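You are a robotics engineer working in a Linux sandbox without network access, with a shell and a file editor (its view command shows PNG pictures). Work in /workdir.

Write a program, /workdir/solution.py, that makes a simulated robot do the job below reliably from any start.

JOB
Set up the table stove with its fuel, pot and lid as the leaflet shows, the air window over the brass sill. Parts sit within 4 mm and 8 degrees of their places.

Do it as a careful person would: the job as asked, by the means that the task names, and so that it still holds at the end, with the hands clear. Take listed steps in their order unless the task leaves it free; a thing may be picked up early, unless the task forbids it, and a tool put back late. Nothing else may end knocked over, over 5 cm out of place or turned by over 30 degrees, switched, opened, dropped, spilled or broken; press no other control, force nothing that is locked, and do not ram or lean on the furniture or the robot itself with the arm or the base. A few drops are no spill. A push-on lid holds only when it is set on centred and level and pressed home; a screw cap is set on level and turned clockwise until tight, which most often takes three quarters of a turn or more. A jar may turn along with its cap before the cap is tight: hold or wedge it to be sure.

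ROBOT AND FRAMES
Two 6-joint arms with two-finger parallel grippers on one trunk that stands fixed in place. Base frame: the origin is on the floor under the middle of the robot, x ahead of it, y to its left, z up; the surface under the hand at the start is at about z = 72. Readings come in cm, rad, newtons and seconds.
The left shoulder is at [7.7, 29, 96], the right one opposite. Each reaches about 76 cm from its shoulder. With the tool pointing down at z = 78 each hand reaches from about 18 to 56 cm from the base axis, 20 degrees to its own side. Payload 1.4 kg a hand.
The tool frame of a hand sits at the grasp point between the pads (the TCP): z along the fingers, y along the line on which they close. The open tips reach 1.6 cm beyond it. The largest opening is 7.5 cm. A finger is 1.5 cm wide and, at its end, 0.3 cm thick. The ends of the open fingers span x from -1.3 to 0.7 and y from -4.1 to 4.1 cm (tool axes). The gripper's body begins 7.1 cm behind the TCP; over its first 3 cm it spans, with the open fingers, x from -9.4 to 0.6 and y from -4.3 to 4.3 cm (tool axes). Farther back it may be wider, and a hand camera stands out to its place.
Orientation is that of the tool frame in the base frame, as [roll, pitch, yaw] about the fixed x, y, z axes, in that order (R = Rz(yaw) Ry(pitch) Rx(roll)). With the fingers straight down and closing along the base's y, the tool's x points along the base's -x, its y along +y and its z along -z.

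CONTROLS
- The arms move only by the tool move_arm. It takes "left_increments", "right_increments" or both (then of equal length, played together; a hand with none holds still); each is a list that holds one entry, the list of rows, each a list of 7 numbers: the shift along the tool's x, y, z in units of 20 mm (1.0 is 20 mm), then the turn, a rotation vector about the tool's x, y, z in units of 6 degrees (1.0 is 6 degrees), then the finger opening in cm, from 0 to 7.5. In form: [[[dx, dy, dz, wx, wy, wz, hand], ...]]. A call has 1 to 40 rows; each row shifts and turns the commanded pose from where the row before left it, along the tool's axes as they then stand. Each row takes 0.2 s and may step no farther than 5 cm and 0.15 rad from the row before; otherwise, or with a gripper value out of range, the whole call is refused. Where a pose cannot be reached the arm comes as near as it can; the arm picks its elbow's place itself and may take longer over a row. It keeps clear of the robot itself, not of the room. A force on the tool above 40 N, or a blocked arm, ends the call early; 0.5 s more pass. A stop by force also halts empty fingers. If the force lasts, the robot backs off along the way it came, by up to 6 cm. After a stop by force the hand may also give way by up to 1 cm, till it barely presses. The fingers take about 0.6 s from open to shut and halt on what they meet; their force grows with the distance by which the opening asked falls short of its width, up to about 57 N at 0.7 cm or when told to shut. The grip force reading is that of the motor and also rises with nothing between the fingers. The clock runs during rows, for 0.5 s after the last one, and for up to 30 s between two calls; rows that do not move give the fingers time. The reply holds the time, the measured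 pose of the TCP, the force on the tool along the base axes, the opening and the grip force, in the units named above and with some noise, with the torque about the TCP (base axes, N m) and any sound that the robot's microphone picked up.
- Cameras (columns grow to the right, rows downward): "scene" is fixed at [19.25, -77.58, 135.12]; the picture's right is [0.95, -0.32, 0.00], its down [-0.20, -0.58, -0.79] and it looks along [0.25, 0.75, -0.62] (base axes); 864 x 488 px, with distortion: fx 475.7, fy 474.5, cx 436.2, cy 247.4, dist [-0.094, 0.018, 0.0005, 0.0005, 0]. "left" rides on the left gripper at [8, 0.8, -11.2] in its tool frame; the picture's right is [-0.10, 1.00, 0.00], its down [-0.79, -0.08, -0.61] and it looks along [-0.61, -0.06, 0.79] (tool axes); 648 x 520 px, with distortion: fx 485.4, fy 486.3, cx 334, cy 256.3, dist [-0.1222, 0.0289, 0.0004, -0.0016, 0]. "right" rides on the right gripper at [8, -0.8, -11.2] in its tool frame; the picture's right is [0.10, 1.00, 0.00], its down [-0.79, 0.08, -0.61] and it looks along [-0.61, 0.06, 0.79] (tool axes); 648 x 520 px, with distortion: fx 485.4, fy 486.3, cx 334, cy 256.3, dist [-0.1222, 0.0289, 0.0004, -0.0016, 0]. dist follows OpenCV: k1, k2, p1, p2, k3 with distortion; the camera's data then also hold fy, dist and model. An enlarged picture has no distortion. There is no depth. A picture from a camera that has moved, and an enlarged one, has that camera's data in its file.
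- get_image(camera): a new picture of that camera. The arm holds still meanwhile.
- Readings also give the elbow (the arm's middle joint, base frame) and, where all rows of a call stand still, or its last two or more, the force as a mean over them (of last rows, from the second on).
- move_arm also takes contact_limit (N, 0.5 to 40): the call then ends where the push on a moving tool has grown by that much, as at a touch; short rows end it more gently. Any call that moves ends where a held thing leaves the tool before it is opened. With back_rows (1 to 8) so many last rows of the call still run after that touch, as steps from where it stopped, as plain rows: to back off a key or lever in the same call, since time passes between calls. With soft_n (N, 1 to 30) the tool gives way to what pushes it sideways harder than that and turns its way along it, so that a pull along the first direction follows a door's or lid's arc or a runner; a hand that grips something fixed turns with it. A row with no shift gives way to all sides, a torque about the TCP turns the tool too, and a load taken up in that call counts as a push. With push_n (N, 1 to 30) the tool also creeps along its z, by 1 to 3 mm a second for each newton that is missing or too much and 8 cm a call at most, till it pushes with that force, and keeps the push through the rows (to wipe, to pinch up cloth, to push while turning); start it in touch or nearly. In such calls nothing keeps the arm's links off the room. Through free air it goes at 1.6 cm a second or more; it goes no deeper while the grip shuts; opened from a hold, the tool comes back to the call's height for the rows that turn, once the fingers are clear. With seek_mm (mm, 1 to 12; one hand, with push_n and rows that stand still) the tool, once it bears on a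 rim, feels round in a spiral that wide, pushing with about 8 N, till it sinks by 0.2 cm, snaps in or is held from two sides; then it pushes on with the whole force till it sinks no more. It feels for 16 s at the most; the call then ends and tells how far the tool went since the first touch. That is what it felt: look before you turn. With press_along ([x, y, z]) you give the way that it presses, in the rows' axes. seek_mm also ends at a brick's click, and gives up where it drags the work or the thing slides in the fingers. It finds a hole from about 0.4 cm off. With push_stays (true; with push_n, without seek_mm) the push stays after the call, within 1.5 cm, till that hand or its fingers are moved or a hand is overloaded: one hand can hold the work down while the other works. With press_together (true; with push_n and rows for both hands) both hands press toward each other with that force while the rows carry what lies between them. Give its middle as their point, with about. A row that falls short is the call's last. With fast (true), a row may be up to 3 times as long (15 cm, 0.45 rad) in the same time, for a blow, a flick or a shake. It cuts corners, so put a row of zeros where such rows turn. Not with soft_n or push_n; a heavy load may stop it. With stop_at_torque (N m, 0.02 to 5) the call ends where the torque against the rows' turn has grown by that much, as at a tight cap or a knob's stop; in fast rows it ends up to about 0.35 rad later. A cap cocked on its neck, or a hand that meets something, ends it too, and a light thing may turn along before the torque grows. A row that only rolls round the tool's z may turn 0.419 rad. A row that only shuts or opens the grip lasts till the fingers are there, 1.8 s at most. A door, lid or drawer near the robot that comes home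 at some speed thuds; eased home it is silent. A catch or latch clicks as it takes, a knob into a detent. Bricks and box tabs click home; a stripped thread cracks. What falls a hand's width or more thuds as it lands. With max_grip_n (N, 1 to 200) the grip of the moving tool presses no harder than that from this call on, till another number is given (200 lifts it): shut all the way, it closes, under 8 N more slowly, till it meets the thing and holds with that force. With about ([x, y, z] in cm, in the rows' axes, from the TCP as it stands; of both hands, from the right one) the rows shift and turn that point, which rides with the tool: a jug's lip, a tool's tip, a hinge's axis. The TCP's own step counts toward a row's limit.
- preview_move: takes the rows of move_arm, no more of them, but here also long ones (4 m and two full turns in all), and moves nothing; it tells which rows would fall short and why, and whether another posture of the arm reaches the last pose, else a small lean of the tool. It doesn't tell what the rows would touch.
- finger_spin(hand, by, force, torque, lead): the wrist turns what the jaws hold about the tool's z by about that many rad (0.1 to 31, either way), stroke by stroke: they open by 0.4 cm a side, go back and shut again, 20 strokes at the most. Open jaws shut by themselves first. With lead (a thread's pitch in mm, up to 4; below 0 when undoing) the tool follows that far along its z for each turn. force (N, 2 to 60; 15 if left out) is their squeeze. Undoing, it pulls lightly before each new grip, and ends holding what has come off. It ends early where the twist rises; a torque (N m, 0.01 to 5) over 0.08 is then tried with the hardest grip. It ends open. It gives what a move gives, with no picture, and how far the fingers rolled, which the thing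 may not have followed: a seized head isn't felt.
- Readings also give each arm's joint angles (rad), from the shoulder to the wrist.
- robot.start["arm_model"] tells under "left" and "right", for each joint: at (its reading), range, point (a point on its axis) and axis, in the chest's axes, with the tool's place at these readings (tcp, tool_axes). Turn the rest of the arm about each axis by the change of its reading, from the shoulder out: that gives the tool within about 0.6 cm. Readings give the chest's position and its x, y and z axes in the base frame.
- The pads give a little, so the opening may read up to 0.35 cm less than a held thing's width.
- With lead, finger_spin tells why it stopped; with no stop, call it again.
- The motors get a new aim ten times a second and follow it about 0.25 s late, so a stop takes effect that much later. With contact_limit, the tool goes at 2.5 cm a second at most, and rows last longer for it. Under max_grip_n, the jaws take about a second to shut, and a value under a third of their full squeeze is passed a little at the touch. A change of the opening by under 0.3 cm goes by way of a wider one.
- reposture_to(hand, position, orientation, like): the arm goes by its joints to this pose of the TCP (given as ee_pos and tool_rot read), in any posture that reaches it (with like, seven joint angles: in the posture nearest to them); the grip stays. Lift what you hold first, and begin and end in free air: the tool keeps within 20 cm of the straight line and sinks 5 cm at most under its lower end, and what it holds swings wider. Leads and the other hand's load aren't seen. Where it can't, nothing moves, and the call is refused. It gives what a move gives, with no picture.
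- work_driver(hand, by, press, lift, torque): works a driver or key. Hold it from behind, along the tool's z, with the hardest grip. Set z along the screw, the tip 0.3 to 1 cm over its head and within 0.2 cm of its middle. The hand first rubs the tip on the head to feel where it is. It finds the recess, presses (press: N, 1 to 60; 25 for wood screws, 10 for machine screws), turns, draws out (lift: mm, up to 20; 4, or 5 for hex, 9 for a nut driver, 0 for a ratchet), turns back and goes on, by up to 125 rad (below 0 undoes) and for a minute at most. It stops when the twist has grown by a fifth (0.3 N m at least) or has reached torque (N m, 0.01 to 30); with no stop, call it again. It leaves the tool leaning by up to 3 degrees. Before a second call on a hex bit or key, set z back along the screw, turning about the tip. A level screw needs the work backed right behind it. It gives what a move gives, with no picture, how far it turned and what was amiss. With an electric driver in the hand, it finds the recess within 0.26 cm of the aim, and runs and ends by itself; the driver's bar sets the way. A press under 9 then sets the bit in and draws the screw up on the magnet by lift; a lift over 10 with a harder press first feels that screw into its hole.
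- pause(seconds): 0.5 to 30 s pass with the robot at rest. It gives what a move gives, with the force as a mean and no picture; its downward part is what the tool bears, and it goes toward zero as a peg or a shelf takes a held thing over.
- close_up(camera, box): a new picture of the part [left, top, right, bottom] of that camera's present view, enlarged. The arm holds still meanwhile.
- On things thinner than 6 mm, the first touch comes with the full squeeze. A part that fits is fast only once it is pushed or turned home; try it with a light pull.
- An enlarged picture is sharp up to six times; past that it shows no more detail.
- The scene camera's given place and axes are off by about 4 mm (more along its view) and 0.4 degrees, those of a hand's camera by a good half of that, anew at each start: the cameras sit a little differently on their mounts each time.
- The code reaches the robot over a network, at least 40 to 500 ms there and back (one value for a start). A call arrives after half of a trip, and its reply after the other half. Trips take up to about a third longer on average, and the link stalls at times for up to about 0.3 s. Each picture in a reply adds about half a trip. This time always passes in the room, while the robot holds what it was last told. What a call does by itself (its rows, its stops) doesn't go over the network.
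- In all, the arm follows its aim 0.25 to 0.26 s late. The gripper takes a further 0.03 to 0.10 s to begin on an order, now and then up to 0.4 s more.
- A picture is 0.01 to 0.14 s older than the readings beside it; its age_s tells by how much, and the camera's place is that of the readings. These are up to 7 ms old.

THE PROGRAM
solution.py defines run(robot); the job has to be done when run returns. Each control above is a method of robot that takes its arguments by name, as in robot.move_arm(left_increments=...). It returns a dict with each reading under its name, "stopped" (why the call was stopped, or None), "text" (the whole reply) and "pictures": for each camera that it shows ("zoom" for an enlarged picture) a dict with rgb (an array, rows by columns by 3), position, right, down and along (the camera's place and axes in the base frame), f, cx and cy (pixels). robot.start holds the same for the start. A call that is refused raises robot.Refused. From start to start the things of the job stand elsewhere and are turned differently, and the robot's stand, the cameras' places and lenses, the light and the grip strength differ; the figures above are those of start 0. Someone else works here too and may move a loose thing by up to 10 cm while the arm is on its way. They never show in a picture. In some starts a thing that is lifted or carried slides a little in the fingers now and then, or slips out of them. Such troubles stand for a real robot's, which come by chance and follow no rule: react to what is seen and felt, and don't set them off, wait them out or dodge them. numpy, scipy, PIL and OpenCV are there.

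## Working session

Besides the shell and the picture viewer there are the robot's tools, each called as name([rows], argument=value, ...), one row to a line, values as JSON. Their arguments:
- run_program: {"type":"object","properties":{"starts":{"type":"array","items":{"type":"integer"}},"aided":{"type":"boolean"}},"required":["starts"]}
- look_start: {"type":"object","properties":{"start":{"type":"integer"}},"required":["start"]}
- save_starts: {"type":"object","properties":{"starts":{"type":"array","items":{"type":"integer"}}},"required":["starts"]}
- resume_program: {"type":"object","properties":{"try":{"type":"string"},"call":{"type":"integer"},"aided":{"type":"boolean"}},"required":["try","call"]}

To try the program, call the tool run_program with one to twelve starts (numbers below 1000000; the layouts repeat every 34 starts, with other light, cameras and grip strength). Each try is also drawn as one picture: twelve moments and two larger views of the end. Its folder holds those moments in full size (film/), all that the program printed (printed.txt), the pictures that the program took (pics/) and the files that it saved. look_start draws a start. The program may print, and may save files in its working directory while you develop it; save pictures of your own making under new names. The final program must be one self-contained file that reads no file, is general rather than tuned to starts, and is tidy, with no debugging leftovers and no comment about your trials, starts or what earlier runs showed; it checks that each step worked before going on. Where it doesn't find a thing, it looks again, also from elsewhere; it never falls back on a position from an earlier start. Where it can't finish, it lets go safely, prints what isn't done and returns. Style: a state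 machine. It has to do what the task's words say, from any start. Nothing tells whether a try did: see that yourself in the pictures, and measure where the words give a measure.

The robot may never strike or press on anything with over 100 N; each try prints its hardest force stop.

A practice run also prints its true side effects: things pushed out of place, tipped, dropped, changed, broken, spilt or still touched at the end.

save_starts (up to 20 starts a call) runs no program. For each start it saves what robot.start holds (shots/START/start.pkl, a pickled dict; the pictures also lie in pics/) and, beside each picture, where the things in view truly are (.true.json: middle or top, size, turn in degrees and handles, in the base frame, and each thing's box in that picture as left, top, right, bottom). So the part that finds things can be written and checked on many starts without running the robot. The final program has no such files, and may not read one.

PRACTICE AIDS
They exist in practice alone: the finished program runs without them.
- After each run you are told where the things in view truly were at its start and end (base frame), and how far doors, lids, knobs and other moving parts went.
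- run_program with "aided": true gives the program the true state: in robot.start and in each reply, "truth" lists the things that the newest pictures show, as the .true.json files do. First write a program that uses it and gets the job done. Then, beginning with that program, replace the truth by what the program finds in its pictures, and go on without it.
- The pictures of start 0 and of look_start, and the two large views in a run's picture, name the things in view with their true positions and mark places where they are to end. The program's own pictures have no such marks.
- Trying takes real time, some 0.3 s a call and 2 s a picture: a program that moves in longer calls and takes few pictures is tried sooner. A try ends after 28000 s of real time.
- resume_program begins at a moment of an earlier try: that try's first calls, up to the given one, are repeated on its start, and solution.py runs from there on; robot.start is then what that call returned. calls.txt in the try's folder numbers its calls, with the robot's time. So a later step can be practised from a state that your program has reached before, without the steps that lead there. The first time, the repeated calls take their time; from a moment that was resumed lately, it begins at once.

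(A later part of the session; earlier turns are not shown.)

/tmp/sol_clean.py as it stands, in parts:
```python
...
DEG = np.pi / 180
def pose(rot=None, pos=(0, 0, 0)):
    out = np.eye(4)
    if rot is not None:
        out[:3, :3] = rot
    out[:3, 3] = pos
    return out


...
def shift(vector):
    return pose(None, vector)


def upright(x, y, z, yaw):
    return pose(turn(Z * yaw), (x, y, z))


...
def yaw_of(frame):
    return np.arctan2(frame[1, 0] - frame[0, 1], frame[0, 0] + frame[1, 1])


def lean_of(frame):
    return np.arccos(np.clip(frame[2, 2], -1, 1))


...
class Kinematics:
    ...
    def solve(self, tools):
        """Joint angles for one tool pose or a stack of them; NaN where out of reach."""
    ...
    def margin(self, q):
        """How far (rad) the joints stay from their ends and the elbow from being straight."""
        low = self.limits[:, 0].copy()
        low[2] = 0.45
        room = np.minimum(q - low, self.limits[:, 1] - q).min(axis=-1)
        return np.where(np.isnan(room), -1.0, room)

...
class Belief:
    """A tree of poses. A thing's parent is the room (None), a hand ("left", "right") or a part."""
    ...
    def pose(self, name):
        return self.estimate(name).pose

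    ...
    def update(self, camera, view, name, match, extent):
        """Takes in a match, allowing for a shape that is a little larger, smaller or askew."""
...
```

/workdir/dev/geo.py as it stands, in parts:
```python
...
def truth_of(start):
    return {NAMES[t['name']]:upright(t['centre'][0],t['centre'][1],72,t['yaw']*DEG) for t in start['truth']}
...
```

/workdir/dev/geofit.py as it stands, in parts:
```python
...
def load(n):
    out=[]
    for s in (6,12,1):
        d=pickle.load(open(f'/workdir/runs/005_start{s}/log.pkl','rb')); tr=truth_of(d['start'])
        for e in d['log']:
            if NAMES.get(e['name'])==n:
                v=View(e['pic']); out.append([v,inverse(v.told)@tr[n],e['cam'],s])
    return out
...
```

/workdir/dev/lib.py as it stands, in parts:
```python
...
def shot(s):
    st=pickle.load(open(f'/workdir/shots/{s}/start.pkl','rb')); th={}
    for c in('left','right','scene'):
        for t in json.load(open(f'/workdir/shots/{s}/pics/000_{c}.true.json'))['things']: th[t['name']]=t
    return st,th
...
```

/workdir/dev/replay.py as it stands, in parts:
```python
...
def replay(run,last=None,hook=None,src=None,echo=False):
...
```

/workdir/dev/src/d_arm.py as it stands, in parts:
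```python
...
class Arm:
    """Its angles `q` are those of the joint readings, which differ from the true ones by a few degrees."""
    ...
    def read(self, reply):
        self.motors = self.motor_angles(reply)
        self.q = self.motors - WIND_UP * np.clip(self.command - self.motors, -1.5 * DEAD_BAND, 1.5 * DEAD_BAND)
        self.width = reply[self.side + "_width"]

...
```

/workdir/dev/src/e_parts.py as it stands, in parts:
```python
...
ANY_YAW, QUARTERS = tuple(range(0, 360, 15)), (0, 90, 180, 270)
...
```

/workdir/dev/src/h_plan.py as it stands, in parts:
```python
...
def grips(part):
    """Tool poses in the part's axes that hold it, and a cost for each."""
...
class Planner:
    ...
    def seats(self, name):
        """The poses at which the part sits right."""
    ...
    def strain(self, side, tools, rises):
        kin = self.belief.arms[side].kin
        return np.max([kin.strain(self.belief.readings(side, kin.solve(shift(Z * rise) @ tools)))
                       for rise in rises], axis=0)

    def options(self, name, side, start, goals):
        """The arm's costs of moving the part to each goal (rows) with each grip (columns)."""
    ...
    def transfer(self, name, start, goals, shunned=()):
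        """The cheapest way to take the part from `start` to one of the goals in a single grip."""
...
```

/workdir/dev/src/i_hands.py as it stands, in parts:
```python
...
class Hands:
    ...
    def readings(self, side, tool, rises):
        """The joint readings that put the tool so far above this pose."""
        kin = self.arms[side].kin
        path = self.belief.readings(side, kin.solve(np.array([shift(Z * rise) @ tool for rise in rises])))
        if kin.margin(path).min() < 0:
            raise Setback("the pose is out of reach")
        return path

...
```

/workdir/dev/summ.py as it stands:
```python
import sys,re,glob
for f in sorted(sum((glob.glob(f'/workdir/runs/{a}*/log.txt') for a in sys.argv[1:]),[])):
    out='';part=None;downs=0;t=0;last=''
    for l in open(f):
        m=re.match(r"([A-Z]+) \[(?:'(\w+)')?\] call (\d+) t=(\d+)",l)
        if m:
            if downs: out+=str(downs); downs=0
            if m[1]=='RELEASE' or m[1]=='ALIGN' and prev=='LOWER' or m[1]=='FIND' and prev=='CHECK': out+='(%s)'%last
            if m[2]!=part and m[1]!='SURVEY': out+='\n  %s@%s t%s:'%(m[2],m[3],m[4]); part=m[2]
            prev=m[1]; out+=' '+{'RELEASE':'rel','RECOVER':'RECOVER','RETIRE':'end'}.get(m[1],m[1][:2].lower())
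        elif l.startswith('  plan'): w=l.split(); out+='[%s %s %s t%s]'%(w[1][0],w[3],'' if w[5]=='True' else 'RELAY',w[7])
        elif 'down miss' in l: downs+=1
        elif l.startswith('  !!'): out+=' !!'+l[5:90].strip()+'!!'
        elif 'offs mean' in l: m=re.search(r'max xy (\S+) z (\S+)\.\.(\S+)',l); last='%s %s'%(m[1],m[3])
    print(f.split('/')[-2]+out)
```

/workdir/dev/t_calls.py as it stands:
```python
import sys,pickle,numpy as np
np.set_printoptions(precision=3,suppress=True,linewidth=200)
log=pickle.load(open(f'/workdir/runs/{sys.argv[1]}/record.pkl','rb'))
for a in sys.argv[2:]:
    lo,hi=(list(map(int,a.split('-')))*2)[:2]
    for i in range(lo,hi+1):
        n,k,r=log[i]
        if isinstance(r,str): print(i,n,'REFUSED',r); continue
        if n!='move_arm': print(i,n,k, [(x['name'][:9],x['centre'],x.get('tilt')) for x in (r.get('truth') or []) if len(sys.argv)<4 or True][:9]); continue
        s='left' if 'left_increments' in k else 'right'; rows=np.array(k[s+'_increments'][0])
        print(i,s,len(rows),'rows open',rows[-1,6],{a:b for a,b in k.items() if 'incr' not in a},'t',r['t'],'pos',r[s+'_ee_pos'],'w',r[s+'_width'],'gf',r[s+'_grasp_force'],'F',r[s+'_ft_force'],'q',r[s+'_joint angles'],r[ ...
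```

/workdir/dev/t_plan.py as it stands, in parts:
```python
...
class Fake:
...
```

```bash
cd /workdir; python3 dev/t_calls.py 017_start2 216-220 | cut -c1-330; awk '/^ALIGN \[.stove.\] call 224/{f=1} f' runs/017_start2/log.txt | sed -n 1,50p | cut -c1-230
```

```text
216 right 4 rows open 0.0 {'max_grip_n': 200} t 522.1 pos [31.6, 7.63, 79.03] w 1.19 gf 55.3 F [0.2, 0.1, -0.7] q [0.948, 0.749, 0.0, 1.562, 0.545, 1.351, -0.613]  [('left_mean force', [0.69, -0.38, -0.33]), ('right_mean force', [0.05, 0.33, 0.05]), ("right joints allow a turn about the tool's z of", [2.793, -1.396])]
217 right 8 rows open 0.0 {} t 524.4 pos [31.82, 7.98, 81.57] w 1.15 gf 56.2 F [0.4, -0.4, -2.8] q [0.948, 0.707, 0.0, 1.527, 0.606, 1.349, -0.613]  [("right joints allow a turn about the tool's z of", [2.793, -1.396])]
218 get_image {'camera': 'right'} [('slate sto', [46.1, -10.1, 74.3], 0), ('round ash', [46.1, -10.2, 74.5], 0), ('brass fir', [46.1, -10.1, 76.9], 0), ('blue fuel', [46.3, -10.2, 78.6], 0), ('clay stov', [26.4, 8.0, 76.1], 0), ('iron cros', [24.8, -25.3, 72.8], 0), ('black ste', [46.9, -37.4, 74.9], 0), ('wooden po', [29.1, -42
219 right 11 rows open 0.0 {} t 528.0 pos [31.77, 7.83, 85.03] w 1.15 gf 56.1 F [0.8, 0.9, -4.3] q [0.946, 0.665, 0.0, 1.45, 0.738, 1.347, -0.614]  [("right joints allow a turn about the tool's z of", [2.793, -1.396])]
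220 right 27 rows open 0.0 {} t 534.2 pos [45.35, -14.8, 88.77] w 1.15 gf 56.2 F [-0.5, -1.3, -2.7] q [0.377, 0.482, 0.0, 1.588, 0.757, 1.686, 0.368]  [("right joints allow a turn about the tool's z of", [1.571, -2.443])]
ALIGN ['stove'] call 224 t=544 real=961
   down miss [0.12 0.38 1.3 ]
   look 226 right f485 st0.54/0.5   rel [0.15 0.3  6.26] true [0.1 0.3 6.3] tilt 0.8/1
   look 227 left f726 ba0.44/0.6 st0.70/0.6 po0.62/0.4   rel [0.18 0.31 6.23] true [0.1 0.3 6.3] tilt 1.0/1
   down miss [0.33 0.42 1.16]
   offs mean [0.41 0.48 1.2 ] max xy 0.70 z 1.10..1.31 trim [ -9.03  22.14  23.86 -24.22  -1.34   3.54] F [-0.1, 1.8, 10.8]
   down miss [0.47 0.4  1.1 ]
   offs mean [0.64 0.55 1.2 ] max xy 0.88 z 1.03..1.36 trim [ -9.82  28.05  29.4  -26.28   1.32   4.2 ] F [-1.6, 1.9, 12.6]
   down miss [0.57 0.41 1.06]
   offs mean [0.89 0.56 1.17] max xy 1.06 z 0.94..1.39 trim [-10.9   35.3   31.43 -22.7    1.95   2.24] F [-1.0, 1.5, 14.0]
   down miss [0.67 0.44 1.03]
   offs mean [1.01 0.59 1.15] max xy 1.19 z 0.89..1.40 trim [-12.06  42.53  32.65 -16.42   2.64   1.74] F [-1.6, 1.1, 12.5]
   down miss [0.74 0.44 1.01]
   offs mean [1.09 0.62 1.15] max xy 1.28 z 0.88..1.41 trim [-12.73  49.59  33.7   -8.77   4.25   1.96] F [-1.5, 0.4, 12.9]
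   down miss [0.82 0.48 0.99]
   offs mean [1.19 0.67 1.13] max xy 1.40 z 0.84..1.42 trim [-13.46  56.33  34.64   0.46   5.95   2.14] F [-2.0, 1.4, 13.3]
   down miss [0.8  0.52 0.96]
   offs mean [1.19 0.71 1.1 ] max xy 1.39 z 0.82..1.38 trim [-14.66  62.43  36.29   8.73   6.84   0.06] F [-3.6, 0.4, 13.8]
   down miss [0.82 0.55 0.93]
   offs mean [1.17 0.74 1.07] max xy 1.41 z 0.79..1.34 trim [-15.85  67.93  38.42  17.09   8.57  -0.57] F [-3.1, 1.4, 15.0]
LOWER ['stove'] call 235 t=580 real=1058
   offs mean [1.17 0.74 2.82] max xy 1.41 z 2.54..3.09 trim [-15.85  67.93  38.42  17.09   8.57  -0.57] F [-3.1, 1.4, 15.0]
   look 237 right f485 st0.55/0.5 ta0.39/0.2   rel [1.29 0.47 6.15] true [1.1 0.5 6.2] tilt 3.2/3
   look 238 left f726 ba0.43/0.6 st0.70/0.6 po0.61/0.5   rel [1.17 0.53 6.14] true [1.1 0.5 6.2] tilt 2.8/3
   offs mean [1.36 0.51 2.8 ] max xy 1.48 z 2.51..3.09 trim [-15.85  67.93  38.42  17.09   8.57  -0.57] F [1.2, -0.4, 0.7]
ALIGN ['stove'] call 239 t=585 real=1073
   down miss [0.18 0.65 0.87]
   look 241 right f485 st0.57/0.5 ta0.32/0.4   rel [0.54 0.77 5.94] true [0.4 0.7 6. ] tilt 3.9/4
   look 242 left f728 ba0.43/0.5 st0.69/0.6 po0.62/0.5   rel [0.47 0.73 5.92] true [0.4 0.7 6. ] tilt 3.7/4
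   down miss [0.25 0.41 0.88]
   offs mean [0.29 0.71 1.07] max xy 0.79 z 0.87..1.26 trim [-16.22  77.11  47.45  11.19  25.65  -1.55] F [-1.0, 0.9, 19.6]
   down miss [0.15 0.43 0.79]
   offs mean [0.19 0.71 0.97] max xy 0.75 z 0.79..1.15 trim [-15.39  81.49  51.09   8.25  35.21  -2.64] F [-1.5, 0.8, 18.7]
   down miss [-0.52  0.64  0.49]
   offs mean [-0.69  0.93  0.67] max xy 1.17 z 0.45..0.88 trim [-16.71  85.6   51.54   1.46  46.94  -7.15] F [-3.3, 2.2, 18.3]
   down miss [-0.91  0.59  0.12]
   offs mean [-1.31  0.86  0.28] max xy 1.66 z 0.01..0.54 trim [-18.22  87.6   50.58  -7.68  60.87  -7.28] F [-3.8, 1.0, 17.1]
   down miss [-0.86  0.56  0.03]
   offs mean [-1.21  0.81  0.17] max xy 1.51 z -0.08..0.43 trim [-19.71  88.92  49.33 -15.67  73.38  -9.31] F [-3.8, 1.7, 18.4]
   down miss [-0.77  0.56 -0.02]
   offs mean [-1.11  0.79  0.11] max xy 1.43 z -0.12..0.33 trim [-21.52  89.41  48.62 -22.73  84.83 -10.65] F [-4.6, 2.4, 19.1]
   down miss [-0.71  0.56 -0.06]
   offs mean [-1.04  0.77  0.06] max xy 1.38 z -0.15..0.27 trim [-23.48  89.48  47.95 -28.85  95.65 -11.27] F [-3.5, 2.3, 19.2]
   down miss [-0.61  0.59 -0.1 ]
   offs mean [-0.86  0.78  0.01] max xy 1.21 z -0.17..0.19 trim [-25.92  89.28  47.04 -32.99 104.62 -13.35] F [-4.9, 2.4, 18.5]
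LOWER ['stove'] call 250 t=627 real=1176
   offs mean [-0.86  0.78  1.76] max xy 1.21 z 1.58..1.94 trim [-25.92  89.28  47.04 -32.99 104.62 -13.35] F [-4.9, 2.4, 18.5]
   look 253 right f485    rel [1.88 0.88 4.21] true [1.2 1.2 5.2] tilt 4.2/10
   look 254 left f726 ba0.46/0.5 po0.62/0.6   rel [1.87 0.84 4.21] true [1.2 1.2 5.2] tilt 4.2/10
  !! Setback the stove is not seen in the hand
```

```bash
cd /workdir; export OMP_NUM_THREADS=1 OPENBLAS_NUM_THREADS=1; COLS=3 timeout 560 python3 dev/replay.py 017_start2 215 218 222 226 227 238
```

```text
Trouble in LIFT: stopped in row 8 (right hand): the held thing left the tool; the commanded pose is now the measured one
Trouble in LIFT: the stove did not come along
stop: end
```

View /workdir/dev/m.png

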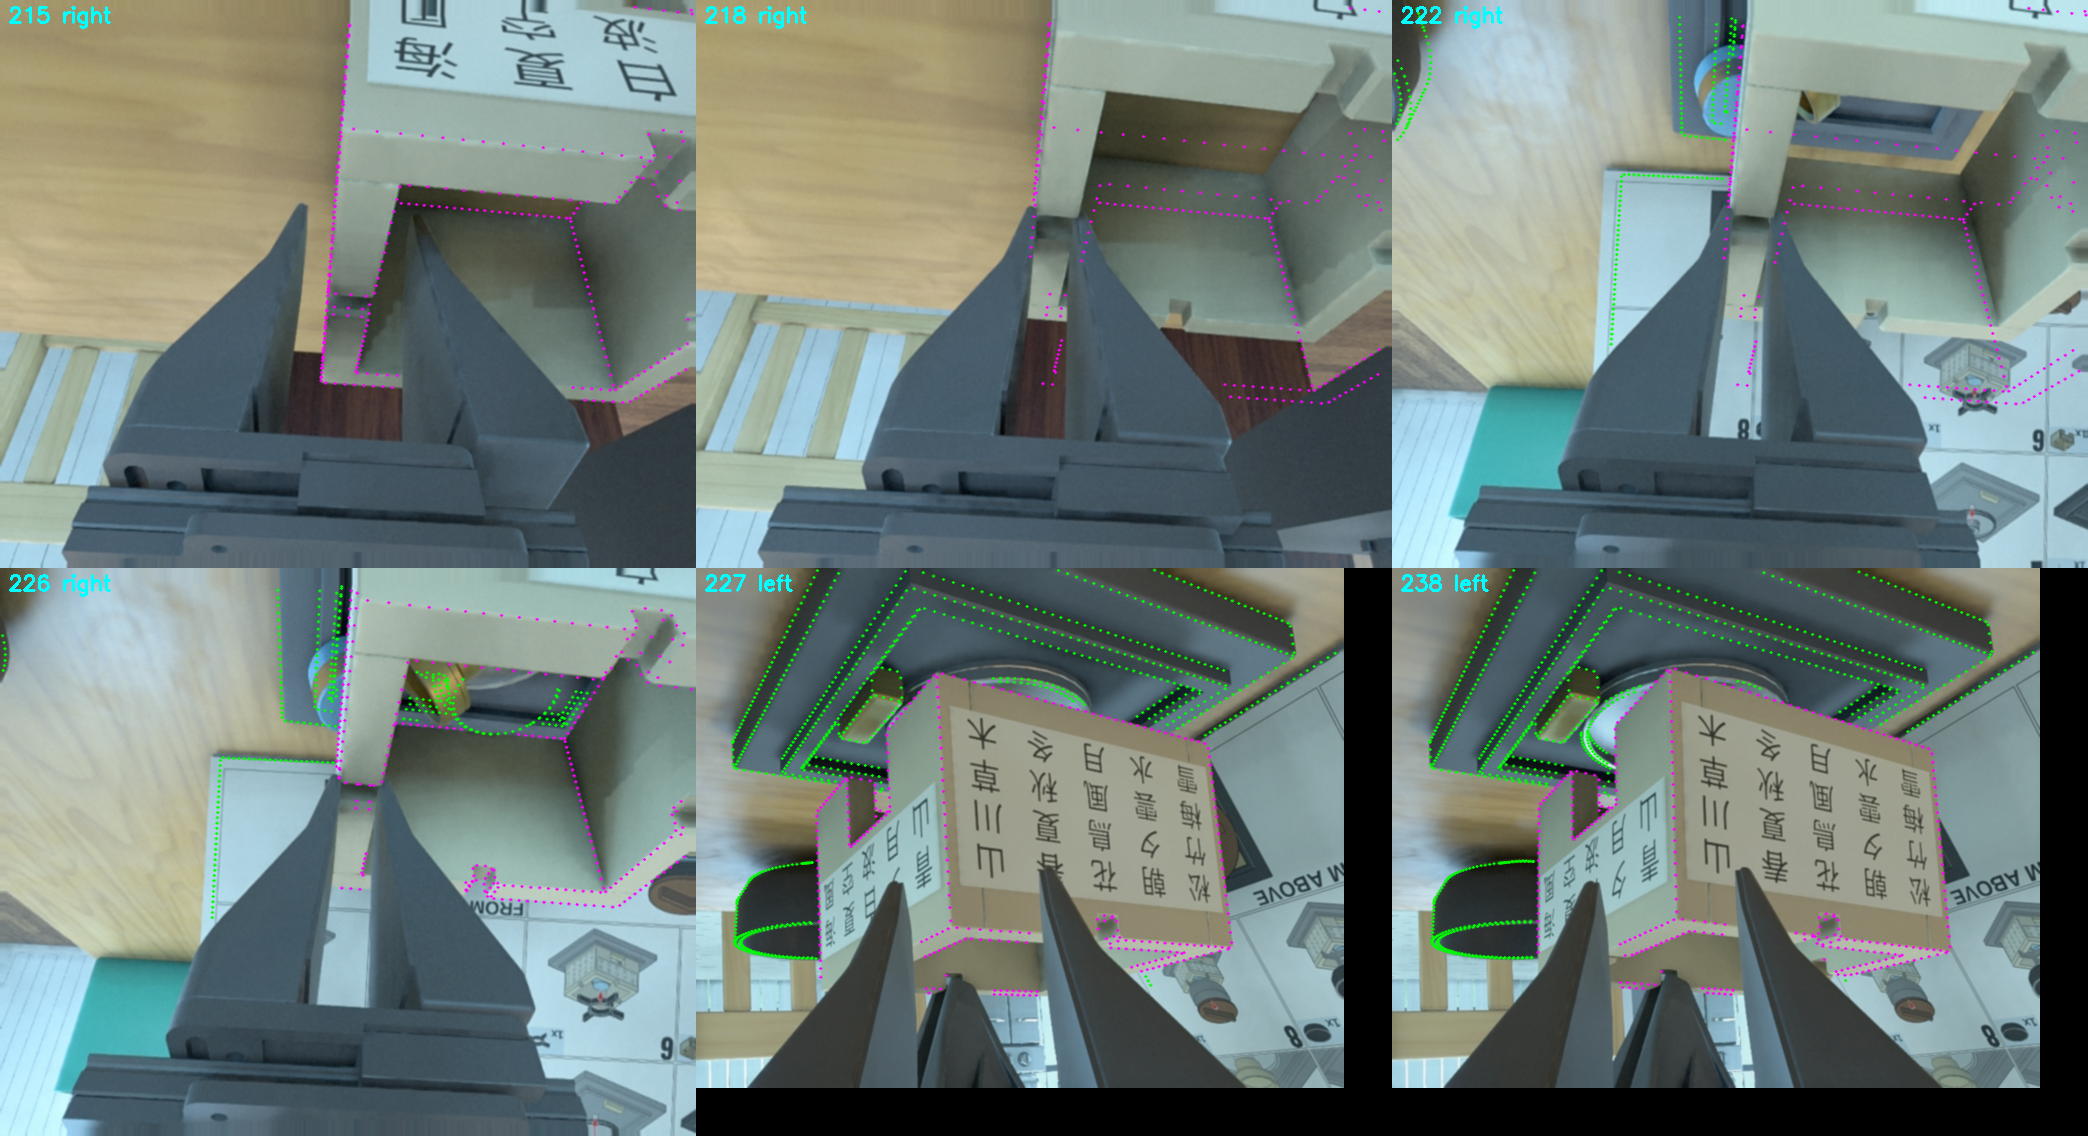

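```bash
cd /workdir; python3 dev/summ.py 017_start13 017_start16 017_start18 | cut -c1-700; grep -n "STOP\|^LIFT\|^CARRY" runs/017_start18/log.txt | cut -c1-140 | head -40
```

```text
017_start13 su
  pan@17 t50: fi pl[r 0.19  t20] re gr1 li ca al4 lo(0.03 -0.06) rel ch(0.04 -0.05)
  cup@47 t119: fi pl[r 0.24  t20] re gr2 li ca al5 lo(0.29 -0.04) al6 lo(0.28 -0.03) rel ch(0.09 0.02)
  tablet@93 t236: fi pl[r 0.58  t30] re gr1 li ca al3 lo(0.24 0.07) rel ch(0.09 0.05)
  stove@122 t311: fi pl[l 1.06 RELAY t25] re gr4 li ca al4 lo(0.13 0.07) rel ch(0.13 0.07) fi pl[r 0.56  t20] re gr1 li ca al6 lo(0.13 0.03) rel ch(0.10 0.02)
  trivet@191 t474: fi pl[r 0.58  t20] re gr2 li ca al3 lo(0.04 0.05) rel ch(0.04 0.05)
  pot@222 t549: fi pl[r 0.24  t25] re gr1 li ca al5 lo(0.09 -0.06) rel ch(0.10 -0.07)
  lid@253 t625: fi pl !!Setback no grip takes the lid to its place!! RECOVER fi pl !!Setback no grip takes the lid to its place!! RECOVER fi pl !!Setback no grip takes the lid to its place!! RECOVER fi pl !!Setback no grip takes the lid to its place!! RECOVER fi pl !!Setback no grip takes the lid to its place!! RECOVER fi pl !!Setback no grip takes the lid to its place!! RECOVER fi pl !!Setback no grip takes the lid to its place!! RECOVER fi pl !!Setback no grip takes the lid to its place!! RECOVER fi end
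017_start16 su
  pan@11 t31: fi pl[r 0.44  t30] re gr1 li ca al6 lo(0.04 -0.03) rel ch(0.05 -0.04)
  cup@43 t119: fi pl[l 1.00  t35] re gr1 li ca al7 lo(0.22 -0.06) al4 lo(0.09 0.05) rel ch(0.10 0.03)
  tablet@87 t246: fi pl[l 0.95  t40] re gr1 li ca al3 lo(0.25 0.12) rel ch(0.10 0.07)
  stove@138 t406: fi pl[l 1.86 RELAY t20] re gr2 li ca al4 lo(0.11 0.01) rel ch(0.11 0.01) fi pl[l 1.15  t35] re gr2 li ca al8 lo(0.11 0.05) rel ch(0.03 0.05)
  trivet@216 t621: fi pl[r 0.91  t30] re gr2 li ca al3 lo(0.02 0.08) rel ch(0.06 0.06)
  pot@247 t699: fi pl[r 0.39  t25] re gr1 li ca al2 lo(0.12 -0.09) rel ch(0.10 -0.12)
  lid@275 t767: fi pl[r 3.58 RELAY t35] re gr RECOVER fi pl[r 3.49 RELAY t35] re gr1 li ca al4 lo(0.05 0.12) rel ch(0.05 0.12) fi pl[r 2.74  t60] re gr2 li ca al4 lo(0.06 0.17) rel ch(0.09 0.15)
  None@353 t974: fi end
017_start18 su
  pan@16 t40: fi pl[l 0.34  t15] re gr1 li !!Interrupted stopped in row 9 (left hand): the held thing left the tool; the commanded!! RECOVER fi pl[l 0.32  t15] re gr1 li ca al5 lo(0.06 0.03) rel ch(0.05 -0.04)
  cup@60 t134: fi pl[l 2.16  t20] re gr1 li ca !!Interrupted stopped in row 11 (left hand): the held thing left the tool; the commande!! RECOVER fi pl[l 1.90  t15] re gr1 li ca al2 lo(0.04 0.03) rel ch(0.02 0.03)
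  tablet@103 t226: fi pl[l 0.42  t20] re gr1 li ca al3 lo(0.06 -0.01) rel ch(0.04 0.02)
  stove@132 t292: fi pl[l 0.90 RELAY t20] re gr1 li ca al5 lo(0.06 0.10) rel ch(0.06 0.10) fi pl[l 0.44  t20] re gr1 li ca al4 lo(0.06 -0.01) rel ch(0.04 -0.00)
  trivet@194 t431: fi pl[l 1.45  t20] re gr2 li ca al5 lo(0.07 0.09) rel ch(0.08 0.07)
  pot@227 t502: fi pl[r 0.26  t20] re gr1 li ca al5 lo(0.06 -0.08) rel ch(0.04 -0.09)
  lid@258 t568: fi pl[r 8.70 RELAY t20] re gr1 li ca al3 lo(0.03 0.10) rel ch(0.03 0.10) fi pl[r 0.85  t35] re gr1 li ca al2 lo(0.04 0.12) rel ch(0.03 0.10)
  None@316 t684: fi end
22:LIFT ['pan'] call 24 t=58 real=104
23:   STOP stopped in row 9 (left hand): the held thing left the tool; the commanded pose is now the measured one t: 61.0
44:LIFT ['pan'] call 37 t=87 real=144
47:CARRY ['pan'] call 39 t=89 real=151
82:LIFT ['cup'] call 69 t=158 real=274
85:CARRY ['cup'] call 71 t=160 real=282
86:   STOP stopped in row 11 (left hand): the held thing left the tool; the commanded pose is now the measured one t: 163.3
107:LIFT ['cup'] call 84 t=189 real=323
110:CARRY ['cup'] call 86 t=192 real=331
139:LIFT ['tablet'] call 112 t=252 real=439
142:CARRY ['tablet'] call 114 t=255 real=446
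173:LIFT ['stove'] call 141 t=314 real=551
176:CARRY ['stove'] call 143 t=316 real=558
210:LIFT ['stove'] call 172 t=386 real=681
213:CARRY ['stove'] call 174 t=388 real=688
248:LIFT ['trivet'] call 205 t=458 real=821
251:CARRY ['trivet'] call 207 t=460 real=827
286:LIFT ['pot'] call 236 t=524 real=946
289:CARRY ['pot'] call 238 t=527 real=953
324:LIFT ['lid'] call 267 t=589 real=1068
327:CARRY ['lid'] call 269 t=592 real=1074
357:LIFT ['lid'] call 297 t=653 real=1176
360:CARRY ['lid'] call 299 t=655 real=1182
```

```bash
cd /workdir; grep -h "grip err" runs/01[5-7]_*/log.txt | python3 -c "
import sys,re,numpy as np
np.set_printoptions(precision=3,suppress=True)
A=np.array([[float(x) for x in re.findall(r'-?\d+\.\d*',l)] for l in sys.stdin])
print(len(A)); print(A.mean(0),A.std(0)); print(np.abs(A).max(0))
for a in A:
    if np.abs(a[:3]).max()>0.4 or np.abs(a[3:]).max()>0.07: print(a)
"; ls runs | head -80 | tr '\n' ' '
```

```text
132
[ 0.041  0.009 -0.055  0.     0.002 -0.   ] [0.12  0.05  0.102 0.007 0.007 0.005]
[0.34 0.12 0.33 0.02 0.03 0.01]
002_start0 003_start0 004_start0 004_start3 004_start6 005_start1 005_start12 005_start6 006_start1 007_start1 007_start3 008_start1 008_start3 009_start1 010_start1 011_start1 011_start4 014_start1 014_start4 015_start0 015_start2 015_start5 015_start7 015_start8 015_start9 016_start2 017_start10 017_start11 017_start12 017_start13 017_start14 017_start15 017_start16 017_start17 017_start18 017_start2 017_start3 017_start6 
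```

```bash
cd /workdir; cat dev/t_dbg.py; cat dev/t_plan.py; cat dev/lib.py; ls shots; grep -n "GRASP \['lid" -A8 runs/017_start16/log.txt | head -24 | cut -c1-200
```

```text
exec(open('/workdir/dev/t_plan.py').read().split("for s in map")[0])
def setup(s):
    st,th=shot(s); tr=truth_of(th.values()); R=Fake(st); arms={k:Arm(R,k) for k in('left','right')}
    B=Belief(arms,st['pictures'])
    for k,sg in(('left',1),('right',-1)): arms[k].q=arms[k].kin.solve(tool_pose([30,42*sg,102],-.4*sg,.1))
    if 'leaflet' in tr: tr['leaflet']=tr['leaflet']@upright(0,-9.65,0,np.pi/2)
    else: tr['leaflet']=upright(tr['base'][0,3]+13,tr['base'][1,3],72,0)
    for n,T in tr.items(): B.attach(n,None,T,ANYWHERE)
    return B,Planner(B)
exec(open('/workdir/dev/lib.py').read())
class Fake:
    def __init__(s,st): s.start=st
def desc(B,p,start):
    k=B.arms[p.side].kin; t=start@p.grip; g=p.goal@p.grip
    tilt=np.arctan2(t[2,0]*-1,-t[2,2])/DEG
    return '%s t%.0f c%.1f'%(p.side[0],tilt,p.cost)
for s in map(int,sys.argv[1:]):
    st,th=shot(s); tr=truth_of(th.values()); R=Fake(st); arms={k:Arm(R,k) for k in('left','right')}
    B=Belief(arms,st['pictures']); t0=time.time()
    for k,sg in(('left',1),('right',-1)): arms[k].q=arms[k].kin.solve(tool_pose([30,42*sg,102],-.4*sg,.1))
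    if 'leaflet' in tr: tr['leaflet']=tr['leaflet']@upright(0,-9.65,0,np.pi/2)
    else: tr['leaflet']=upright(tr['base'][0,3]+13,tr['base'][1,3],72,0)
    for n,T in tr.items(): B.attach(n,None,T,ANYWHERE)
    P=Planner(B); P.note_table(); out=[]
    for n in ORDER:
        T=B.pose(n); p=P.plan(n,()); o=n[:2]+' '+(desc(B,p,T) if p else 'NONE')
        if p and not p.final:
            p2=P.transfer(n,p.goal,P.seats(n)); o+=' >> '+desc(B,p2,p.goal)
        out.append(o)
        sup=PARTS[n].seat.support; B.attach(n,sup,inverse(B.pose(sup))@P.seats(n)[0],SET_DOWN)
    print(s,'%.0fs'%(time.time()-t0),tr['base'][:2,3].round(),' | '.join(out),flush=True)
import sys,pickle,json,glob,time,os
def _load(*names):
    for f in sorted(glob.glob('/workdir/dev/src/*.py')):
        if not names or os.path.basename(f)[0] in names: exec(compile(open(f).read(),f,'exec'),globals())
_load(*os.environ.get('ONLY',''))
np.set_printoptions(precision=2, suppress=True, linewidth=170)
NAMES={'slate stove base':'base','round ash pan':'pan','brass fire cup':'cup','blue fuel tablet':'tablet','clay stove':'stove','iron cross trivet':'trivet','black stew pot':'pot','wooden pot lid':'lid','leaflet':'leaflet'}
def truth_of(things): return {NAMES[t['name']]:upright(t['centre'][0],t['centre'][1],t['foot_top_z'][0],t['yaw']*DEG) for t in things if t['name'] in NAMES}
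def shot(s):
    st=pickle.load(open(f'/workdir/shots/{s}/start.pkl','rb')); th={}
    for c in('left','right','scene'):
        for t in json.load(open(f'/workdir/shots/{s}/pics/000_{c}.true.json'))['things']: th[t['name']]=t
    return st,th
def rgb_of(v): return np.clip(np.exp(v.tone)-25,0,255).astype(np.uint8)
def overlay(v,items,scale=1,gamma=.7):
    im=cv2.resize((255*(rgb_of(v)[...,::-1]/255.)**gamma).astype(np.uint8),None,fx=scale,fy=scale,interpolation=cv2.INTER_CUBIC)
    for spots,col in items:
        for u in (v.project(spots)+.5)*scale-.5:
            if abs(u).max()<1e4: cv2.circle(im,(int(u[0]*16),int(u[1]*16)),14,col,-1,cv2.LINE_AA,4)
    return im
def tile(ims,n,path='/workdir/dev/m.png'):
    h=max(i.shape[0] for i in ims); w=max(i.shape[1] for i in ims)
    ims=[np.pad(i,((0,h-i.shape[0]),(0,w-i.shape[1]),(0,0))) for i in ims]
    while len(ims)%n: ims.append(ims[0]*0)
    cv2.imwrite(path,np.vstack([np.hstack(ims[i:i+n]) for i in range(0,len(ims),n)]))
0
1
10
11
12
13
14
15
16
17
18
19
2
3
34
35
36
37
38
39
4
40
41
42
43
44
45
46
47
48
49
5
50
51
52
53
6
68
69
7
70
71
72
73
74
75
76
77
78
79
8
80
81
82
83
84
85
86
87
9
308:GRASP ['lid'] call 279 t=783 real=1302
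309-   look 281 right f485 ba0.56/0.4 le0.44/0.3 missing ['lid'] 
310-  width 3.29
311-RECOVER ['lid'] call 281 t=787 real=1308
312-FIND ['lid'] call 283 t=796 real=1315
313-   look 285 right f485 ba0.42/0.4 st0.66/0.3 po0.58/0.3 li0.54/0.9  
314-PLAN ['lid'] call 285 t=800 real=1322
315-  plan right cost 3.49 final False tilt 35 goal [54.56 -4.73 86.74]
316-REACH ['lid'] call 285 t=800 real=1323
--
318:GRASP ['lid'] call 288 t=809 real=1335
319-   look 290 right f485 ba0.55/0.4 st0.58/0.2 li0.59/0.7 le0.53/0.3  
320-   down miss [ 0.06 -0.02 -0.02]
321-   look 292 right f485 ba0.57/0.4 st0.68/0.2 li0.61/0.9  
322-  width 1.35
323-LIFT ['lid'] call 293 t=822 real=1350
324-   look 295 right f485 ba0.55/0.5 st0.64/0.3 li0.63/0.7   rel [ -7.47 -29.91   1.1 ] true [ -7.2 -30.1   1.1] tilt 0.8/1
325-  grip err [ 0.07  0.   -0.09  0.   -0.    0.  ]
326-CARRY ['lid'] call 295 t=824 real=1357
--
354:GRASP ['lid'] call 320 t=892 real=1466
355-   look 322 right f485 li0.53/0.8 le0.54/0.2   rel [ 0.02 -0.01 14.52] true [ 0.  -0.1 14.5] tilt 0.3/0
356-   look 323 left f1307 po0.74/0.2 li0.50/0.9   rel [ 0.01 -0.02 14.51] true [ 0.  -0.1 14.5] tilt 0.2/0
357-   down miss [0.01 0.08 0.3 ]
```

```bash
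cd /workdir; export OMP_NUM_THREADS=1 OPENBLAS_NUM_THREADS=1; cat > dev/t_dump.py <<'E'
"""t_dump.py RUN CALL: replays and stores the belief's numbers"""
import sys,pickle; sys.path.insert(0,'/workdir/dev')
from replay import *
run,call=sys.argv[1],int(sys.argv[2])
G,job,rec=replay(run,call)
B=job.belief
pickle.dump(dict(start=rec.start,links=B.links,parents=B.parents,errors=B.errors,anchors=B.anchors,cov=B.cov,table=job.planner.table,
  arms={s:{k:v for k,v in a.__dict__.items() if k not in('robot','kin')} for s,a in job.arms.items()}),open(f'/workdir/dev/dump_{run}_{call}.pkl','wb'))
E
cat >> dev/t_dbg.py <<'E'
def undump(run,call):
    d=pickle.load(open(f'/workdir/dev/dump_{run}_{call}.pkl','rb')); R=Fake(d['start']); arms={k:Arm(R,k) for k in('left','right')}
    B=Belief(arms,d['start']['pictures'])
    for k in('links','parents','errors','anchors','cov'): setattr(B,k,d[k])
    for s,a in arms.items(): a.__dict__.update(d['arms'][s])
    P=Planner(B); P.table=d['table']; return B,P
E
time timeout 570 python3 dev/t_dump.py 017_start13 253
```

```text
Trouble in PLAN: no grip takes the lid to its place
Trouble in PLAN: no grip takes the lid to its place
Trouble in PLAN: no grip takes the lid to its place
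Trouble in PLAN: no grip takes the lid to its place
Trouble in PLAN: no grip takes the lid to its place
Trouble in PLAN: no grip takes the lid to its place
Trouble in PLAN: no grip takes the lid to its place
Trouble in PLAN: no grip takes the lid to its place
stop: end
real	0m53.755s
user	0m52.691s
sys	0m1.422s
```

```bash
cd /workdir; export OMP_NUM_THREADS=1 OPENBLAS_NUM_THREADS=1; cat > /tmp/a.py <<'E'
exec(open('/workdir/dev/t_dbg.py').read())
B,P=undump('017_start13',253)
print({k:v/DEG for k,v in B.errors.items()})
start=B.pose('lid'); seats=P.seats('lid'); print(start[:3,3],yaw_of(start)/DEG,[(s[:3,3],yaw_of(s)/DEG) for s in seats])
poses,costs=P.grips['lid']
for side in B.arms:
    o=P.options('lid',side,start,seats); print(side,'direct',o.min(), 'pick',(costs+P.strain(side,start@poses,(0,6))).min(),'place',P.strain(side,seats[:,None]@poses,(0,3.3)).min(axis=1))
    for yaw in ANY_YAW[:12]:
        g=upright(*seats[0,:3,3],yaw*DEG)[None]
        a=P.options('lid',side,start,g); b=P.options('lid',side,g[0],seats)
        print('  ',yaw,'%.1f %.1f'%(a.min(),b.min()), P.transfer('lid',start,g) is not None if np.isfinite(a.min()) else '', P.transfer('lid',g[0],seats) is not None if np.isfinite(b.min()) else '')
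E
timeout 500 python3 /tmp/a.py
```

```text
{('left', 'fixed'): array([-1.12,  0.75, -0.83, -0.63, -2.57, -1.31]), ('left', 'drift'): array([ 0.13,  0.14,  0.06,  0.08,  0.08, -0.06]), ('right', 'fixed'): array([ 0.08,  0.14, -0.47, -0.83,  2.08, -0.74]), ('right', 'drift'): array([ 0.2 , -0.05, -0.04,  0.03, -0.34,  0.11])}
[ 32.46 -44.19  72.  ] 105.64328440380159 [(array([ 52.39, -26.85,  86.82]), np.float64(-88.13291137143646)), (array([ 52.39, -26.85,  86.82]), np.float64(91.86708862856352))]
left direct inf pick inf place [inf inf]
   0 inf inf  
   15 inf inf  
   30 inf inf  
   45 inf inf  
   60 inf inf  
   75 inf inf  
   90 inf inf  
   105 inf inf  
   120 inf inf  
   135 inf inf  
   150 inf inf  
   165 inf inf  
right direct inf pick 0.10174907586795208 place [inf inf]
   0 inf inf  
   15 inf inf  
   30 inf inf  
   45 inf inf  
   60 5.8 inf True 
   75 3.0 inf True 
   90 5.9 inf True 
   105 3.8 inf True 
   120 1.6 inf True 
   135 1.0 inf True 
   150 0.8 inf True 
   165 0.7 inf True 
```

```bash
cd /workdir; export OMP_NUM_THREADS=1 OPENBLAS_NUM_THREADS=1; cat > /tmp/a.py <<'E'
exec(open('/workdir/dev/t_dbg.py').read())
B,P=undump('017_start13',253)
seats=P.seats('lid'); poses,costs=P.grips['lid']; kin=B.arms['right'].kin
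print(kin.limits)
for rise in (0,1.3,2.8,3.3):
    q=B.readings('right',kin.solve(shift(Z*rise)@seats[:,None]@poses)); m=kin.margin(q)
    i=np.unravel_index(m.argmax(),m.shape); print(rise,m.max(),q[i],180-lean_of(poses[i[1]])/DEG,poses[i[1]][:3,3])
for s in list(range(20))+list(range(34,54)):
    st,th=shot(s); tr=truth_of(th.values())
    print(s,' '.join('%s(%.0f,%.0f,%.0f)'%(n[:2],*T[:2,3],yaw_of(T)/DEG) for n,T in tr.items() if n in('base','stove','lid','pot','leaflet','trivet')))
E
timeout 500 python3 /tmp/a.py
```

```text
[[-2.58  3.02]
 [-1.54  2.06]
 [ 0.03  3.05]
 [-1.54  1.54]
 [ 0.03  3.11]
 [-2.06  2.06]]
0 0.20306013715974092 [-0.08  0.85  1.02  1.33  1.19  1.47] 19.99999999999997 [ 3.12 -0.    3.78]
1.3 0.1530068348672715 [-0.08  0.85  0.97  1.38  1.19  1.47] 19.99999999999997 [ 3.12 -0.    3.78]
2.8 0.09144965280551154 [-0.08  0.85  0.91  1.44  1.19  1.47] 19.99999999999997 [ 3.12 -0.    3.78]
3.3 0.06981951401520226 [-0.08  0.85  0.88  1.47  1.19  1.47] 19.99999999999997 [ 3.12 -0.    3.78]
0 ba(54,-3,-78) st(57,17,-167) tr(34,-11,-52) po(55,-23,-88) li(37,-33,121)
1 ba(54,-5,-90) st(53,16,-108) tr(34,-4,-45) po(56,-25,-89) li(37,-31,-103)
2 ba(46,-10,-93) st(46,20,94) tr(25,-25,-86) po(47,-37,-1) li(29,-43,-6) le(68,-3,-89)
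3 ba(42,-6,-90) st(39,21,-97) tr(25,-11,177) po(47,-25,76) li(26,-32,-17) le(71,-8,-98)
4 ba(52,-6,-90) st(50,15,-19) tr(35,-11,-45) po(59,-31,-93) li(40,-33,-5)
5 ba(48,2,-96) st(43,20,-85) tr(30,-0,-54) po(52,-19,-94) li(31,-22,-111) le(73,7,-93)
6 ba(44,2,-92) st(45,22,-104) tr(25,0,-48) po(42,-22,-75) li(25,-20,0) le(66,-6,-95)
7 ba(56,-6,-88) st(56,13,-14) tr(35,-17,175) po(55,-26,-102) li(34,-34,97)
8 ba(55,-3,-87) st(56,20,104) tr(34,-5,-50) po(58,-31,-81) li(37,-28,-109)
9 ba(50,-9,-3) st(50,14,170) tr(31,-13,-17) po(53,-28,-85) li(35,-33,-108)
10 ba(55,-10,-89) st(54,8,-102) tr(35,-15,14) po(58,-32,90) li(39,-39,-140)
11 ba(44,-10,-88) st(46,22,-122) tr(24,-11,-48) po(45,-30,-70) li(26,-31,13) le(68,-17,-82)
12 ba(42,-6,179) st(42,21,-148) tr(23,-9,5) po(47,-29,91) li(29,-32,-71)
13 ba(52,-26,-88) st(54,10,95) tr(32,-20,-43) po(52,-47,-162) li(32,-44,-74) le(75,-23,-95)
14 ba(46,-9,-97) st(49,15,-130) tr(29,-3,90) po(53,-28,-88) li(31,-32,42)
15 ba(44,1,86) st(41,20,103) tr(24,4,81) po(47,-21,64) li(26,-26,-175) le(71,8,-95)
16 ba(54,-4,-87) st(57,20,107) tr(34,-8,-47) po(58,-26,-179) li(39,-31,-136)
17 ba(49,0,-78) st(45,25,-169) tr(29,-7,-91) po(52,-25,95) li(33,-26,134)
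18 ba(44,2,-97) st(48,27,115) tr(25,-5,-48) po(47,-18,-80) li(29,-25,13)
19 ba(53,-12,-87) st(56,8,-156) tr(34,-14,177) po(56,-31,-87) li(38,-36,-167)
34 ba(54,-3,-78) st(57,17,-167) tr(34,-11,-52) po(55,-23,-88) li(37,-33,121)
35 ba(54,-5,-90) st(53,16,-108) tr(34,-4,-45) po(56,-25,-89) li(37,-31,-103) le(75,-8,-89)
36 ba(46,-10,-93) st(46,20,94) tr(25,-25,-86) po(47,-37,-1) li(29,-43,-6) le(68,-3,-89)
37 ba(42,-6,-90) st(39,21,-97) tr(25,-11,177) po(47,-25,76) li(26,-32,-17) le(71,-8,-98)
38 ba(52,-6,-90) st(50,15,-19) tr(35,-11,-45) po(59,-31,-93) li(40,-33,-5)
39 ba(48,2,-96) st(43,20,-85) tr(30,-0,-54) po(52,-19,-94) li(31,-22,-111) le(73,7,-93)
40 ba(44,2,-92) st(45,22,-104) tr(25,0,-48) po(42,-22,-75) li(25,-20,0) le(66,-6,-95)
41 ba(56,-6,-88) st(56,13,-14) tr(35,-17,175) po(55,-26,-102) li(34,-34,97)
42 ba(55,-3,-87) st(56,20,104) tr(34,-5,-50) po(58,-31,-81) li(37,-28,-109)
43 ba(50,-9,-3) st(50,14,170) tr(31,-13,-17) po(53,-28,-85) li(35,-33,-108)
44 ba(55,-10,-89) st(54,8,-102) tr(35,-15,14) po(58,-32,90) li(39,-39,-140)
45 ba(44,-10,-88) st(46,22,-122) tr(24,-11,-48) po(45,-30,-70) li(26,-31,13) le(68,-17,-82)
46 ba(42,-6,179) st(42,21,-148) tr(23,-9,5) po(47,-29,91) li(29,-32,-71) le(70,-1,-101)
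47 ba(52,-26,-88) st(54,10,95) tr(32,-20,-43) po(52,-47,-162) li(32,-44,-74)
48 ba(46,-9,-97) st(49,15,-130) tr(29,-3,90) po(53,-28,-88) li(31,-32,42)
49 ba(44,1,86) st(41,20,103) tr(24,4,81) po(47,-21,64) li(26,-26,-175) le(71,8,-95)
50 ba(54,-4,-87) st(57,20,107) tr(34,-8,-47) po(58,-26,-179) li(39,-31,-136)
51 ba(49,0,-78) st(45,25,-169) tr(29,-7,-91) po(52,-25,95) li(33,-26,134)
52 ba(44,2,-97) st(48,27,115) tr(25,-5,-48) po(47,-18,-80) li(29,-25,13) le(70,-12,-93)
53 ba(53,-12,-87) st(56,8,-156) tr(34,-14,177) po(56,-31,-87) li(38,-36,-167)
```

```bash
cd /workdir; python3 dev/t_calls.py 017_start18 24-26 69-76 | cut -c1-420; python3 dev/t_calls.py 017_start2 201-203 | cut -c1-200; grep -l "left the tool" runs/*/printed.txt; grep -n "left the tool" -B3 runs/014_start4/log.txt | cut -c1-150
```

```text
24 left 4 rows open 0.0 {'max_grip_n': 30} t 58.4 pos [31.49, 21.16, 74.29] w 2.51 gf 29.3 F [-1.4, 0.7, 0.4] q [0.319, 0.396, 0.0, 2.447, 0.061, 1.426, -0.475]  [('left_mean force', [-1.14, 0.35, 0.26]), ('right_mean force', [0.72, 0.09, 0.25]), ("left joints allow a turn about the tool's z of", [1.571, -2.618])]
25 left 9 rows open 0.0 {} t 61.0 pos [32.06, 20.99, 76.31] w 0.0 gf 36.3 F [0.4, -0.2, -1.2] q [0.318, 0.326, 0.0, 2.424, 0.141, 1.424, -0.475] stopped in row 9 (left hand): the held thing left the tool; the commanded pose is now the measured one [("left joints allow a turn about the tool's z of", [1.571, -2.618]), ('stopped in row 9 (left hand)', 'the held thing left the tool; the commanded pose is now the measured
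26 left 4 rows open 4.5 {'max_grip_n': 200} t 62.8 pos [32.06, 20.97, 76.31] w 4.5 gf 0.1 F [0.6, 0.2, 0.0] q [0.318, 0.326, 0.0, 2.424, 0.141, 1.424, -0.475]  [('left_mean force', [-0.15, -0.1, 0.2]), ('right_mean force', [0.23, 0.24, 0.08]), ("left joints allow a turn about the tool's z of", [1.571, -2.618])]
69 left 4 rows open 0.0 {'max_grip_n': 30} t 157.6 pos [21.92, 35.85, 75.35] w 4.8 gf 30.4 F [-0.9, -1.3, 1.0] q [-0.518, 0.572, 0.0, 2.288, 0.627, 1.461, 0.227]  [('left_mean force', [-1.08, -0.3, 0.72]), ('right_mean force', [-0.57, 0.52, -0.65]), ("left joints allow a turn about the tool's z of", [2.443, -1.047])]
70 left 8 rows open 0.0 {} t 159.8 pos [22.22, 35.92, 77.16] w 4.8 gf 29.6 F [1.2, 1.0, -1.9] q [-0.517, 0.517, 0.0, 2.269, 0.705, 1.461, 0.229]  [("left joints allow a turn about the tool's z of", [2.443, -1.047])]
71 get_image {'camera': 'left'} [('slate sto', [43.9, 1.7, 74.3], 0), ('round ash', [44.0, 1.7, 74.5], 0), ('brass fir', [22.6, 36.2, 75.3], 0), ('blue fuel', [31.8, 33.1, 73.2], 0), ('clay stov', [47.5, 26.9, 76.1], 0), ('iron cros', [25.0, -5.0, 72.8], 0), ('black ste', [47.0, -18.4, 74.9], 0), ('wooden po', [28.7, -24.6, 73.9], 0)]
72 left 37 rows open 0.0 {} t 163.3 pos [25.41, 31.5, 77.99] w 1.24 gf 0.1 F [1.3, 0.3, 0.0] q [-0.344, 0.503, 0.0, 2.236, 0.721, 1.374, 0.442] stopped in row 11 (left hand): the held thing left the tool; the commanded pose is now the measured one [("left joints allow a turn about the tool's z of", [2.618, -1.571]), ('stopped in row 11 (left hand)', 'the held thing left the tool; the commanded pose is now the measure
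73 left 4 rows open 6.800000000000001 {'max_grip_n': 200} t 165.1 pos [25.33, 31.54, 78.0] w 6.82 gf 0.0 F [0.6, -1.4, 0.8] q [-0.344, 0.504, 0.0, 2.236, 0.721, 1.374, 0.433]  [('left_mean force', [0.95, -0.71, 0.23]), ('right_mean force', [-0.05, 0.21, 0.01]), ("left joints allow a turn about the tool's z of", [2.618, -1.222])]
74 left 16 rows open 6.800000000000001 {} t 168.9 pos [25.07, 31.41, 84.65] w 6.82 gf 0.1 F [1.7, -1.1, -1.3] q [-0.342, 0.312, 0.0, 2.171, 0.99, 1.374, 0.426]  [("left joints allow a turn about the tool's z of", [2.618, -1.571])]
75 left 15 rows open 6.800000000000001 {} t 172.7 pos [24.11, 30.84, 93.71] w 6.82 gf 0.0 F [0.1, 1.0, 0.0] q [-0.061, -0.106, 0.0, 2.108, 1.197, 1.555, 0.002]  [("left joints allow a turn about the tool's z of", [2.269, -2.269])]
76 get_image {'camera': 'left'} [('slate sto', [43.9, 1.7, 74.3], 0), ('round ash', [44.0, 1.7, 74.5], 0), ('brass fir', [23.5, 35.4, 73.5], 0), ('blue fuel', [31.8, 33.1, 73.2], 0), ('clay stov', [47.5, 26.9, 76.1], 0), ('iron cros', [25.0, -5.0, 72.8], 0), ('black ste', [47.0, -18.4, 74.9], 0), ('wooden po', [28.7, -24.6, 73.9], 0)]
201 right 4 rows open 0.0 {'max_grip_n': 200} t 477.5 pos [31.3, 7.37, 79.34] w 1.19 gf 55.8 F [-0.5, 1.3, 1.3] q [0.948, 0.73, 0.0, 1.585, 0.541, 1.342, -0.627]  [('left_mean force', [0.44, 0.22, -0.
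202 right 8 rows open 0.0 {} t 480.3 pos [31.72, 7.98, 82.45] w 0.0 gf 38.6 F [-0.2, -0.5, 0.9] q [0.948, 0.675, 0.0, 1.546, 0.6, 1.339, -0.627] stopped in row 8 (right hand): the held thing left the 
203 right 4 rows open 3.0999999999999996 {'max_grip_n': 200} t 482.1 pos [31.71, 7.98, 82.44] w 3.11 gf 0.0 F [0.7, -0.2, 0.2] q [0.948, 0.675, 0.0, 1.546, 0.6, 1.339, -0.627]  [('left_mean force', [0
runs/014_start4/printed.txt
runs/017_start18/printed.txt
runs/017_start2/printed.txt
506-   look 495 right f485 li0.58/0.7   rel [  5.06 -26.85  -0.66] true [  5.  -26.9  -0.4] tilt 0.3/0
507-  width 1.35
508-LIFT ['lid'] call 496 t=1220 real=1946
509:   STOP stopped in row 9 (right hand): the held thing left the tool; the commanded pose is now the measured one t: 1223.2
--
514-left_width: 2.67
515-left_grasp_force: 0.1
516-left_joint ang
517:  !! Interrupted stopped in row 9 (right hand): the held thing left the tool; the commanded pose is now the measured one
--
984-   look 941 right f485 li0.60/0.9   rel [  5.4  -27.76  -0.55] true [  5.1 -27.5  -0.4] tilt 0.2/0
985-  width 1.35
986-LIFT ['lid'] call 942 t=2316 real=3795
987:   STOP stopped in row 9 (right hand): the held thing left the tool; the commanded pose is now the measured one t: 2319.3
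--
992-left_width: 2.67
993-left_grasp_force: 0.1
994-left_joint angl
995:  !! Interrupted stopped in row 9 (right hand): the held thing left the tool; the commanded pose is now the measured one
```

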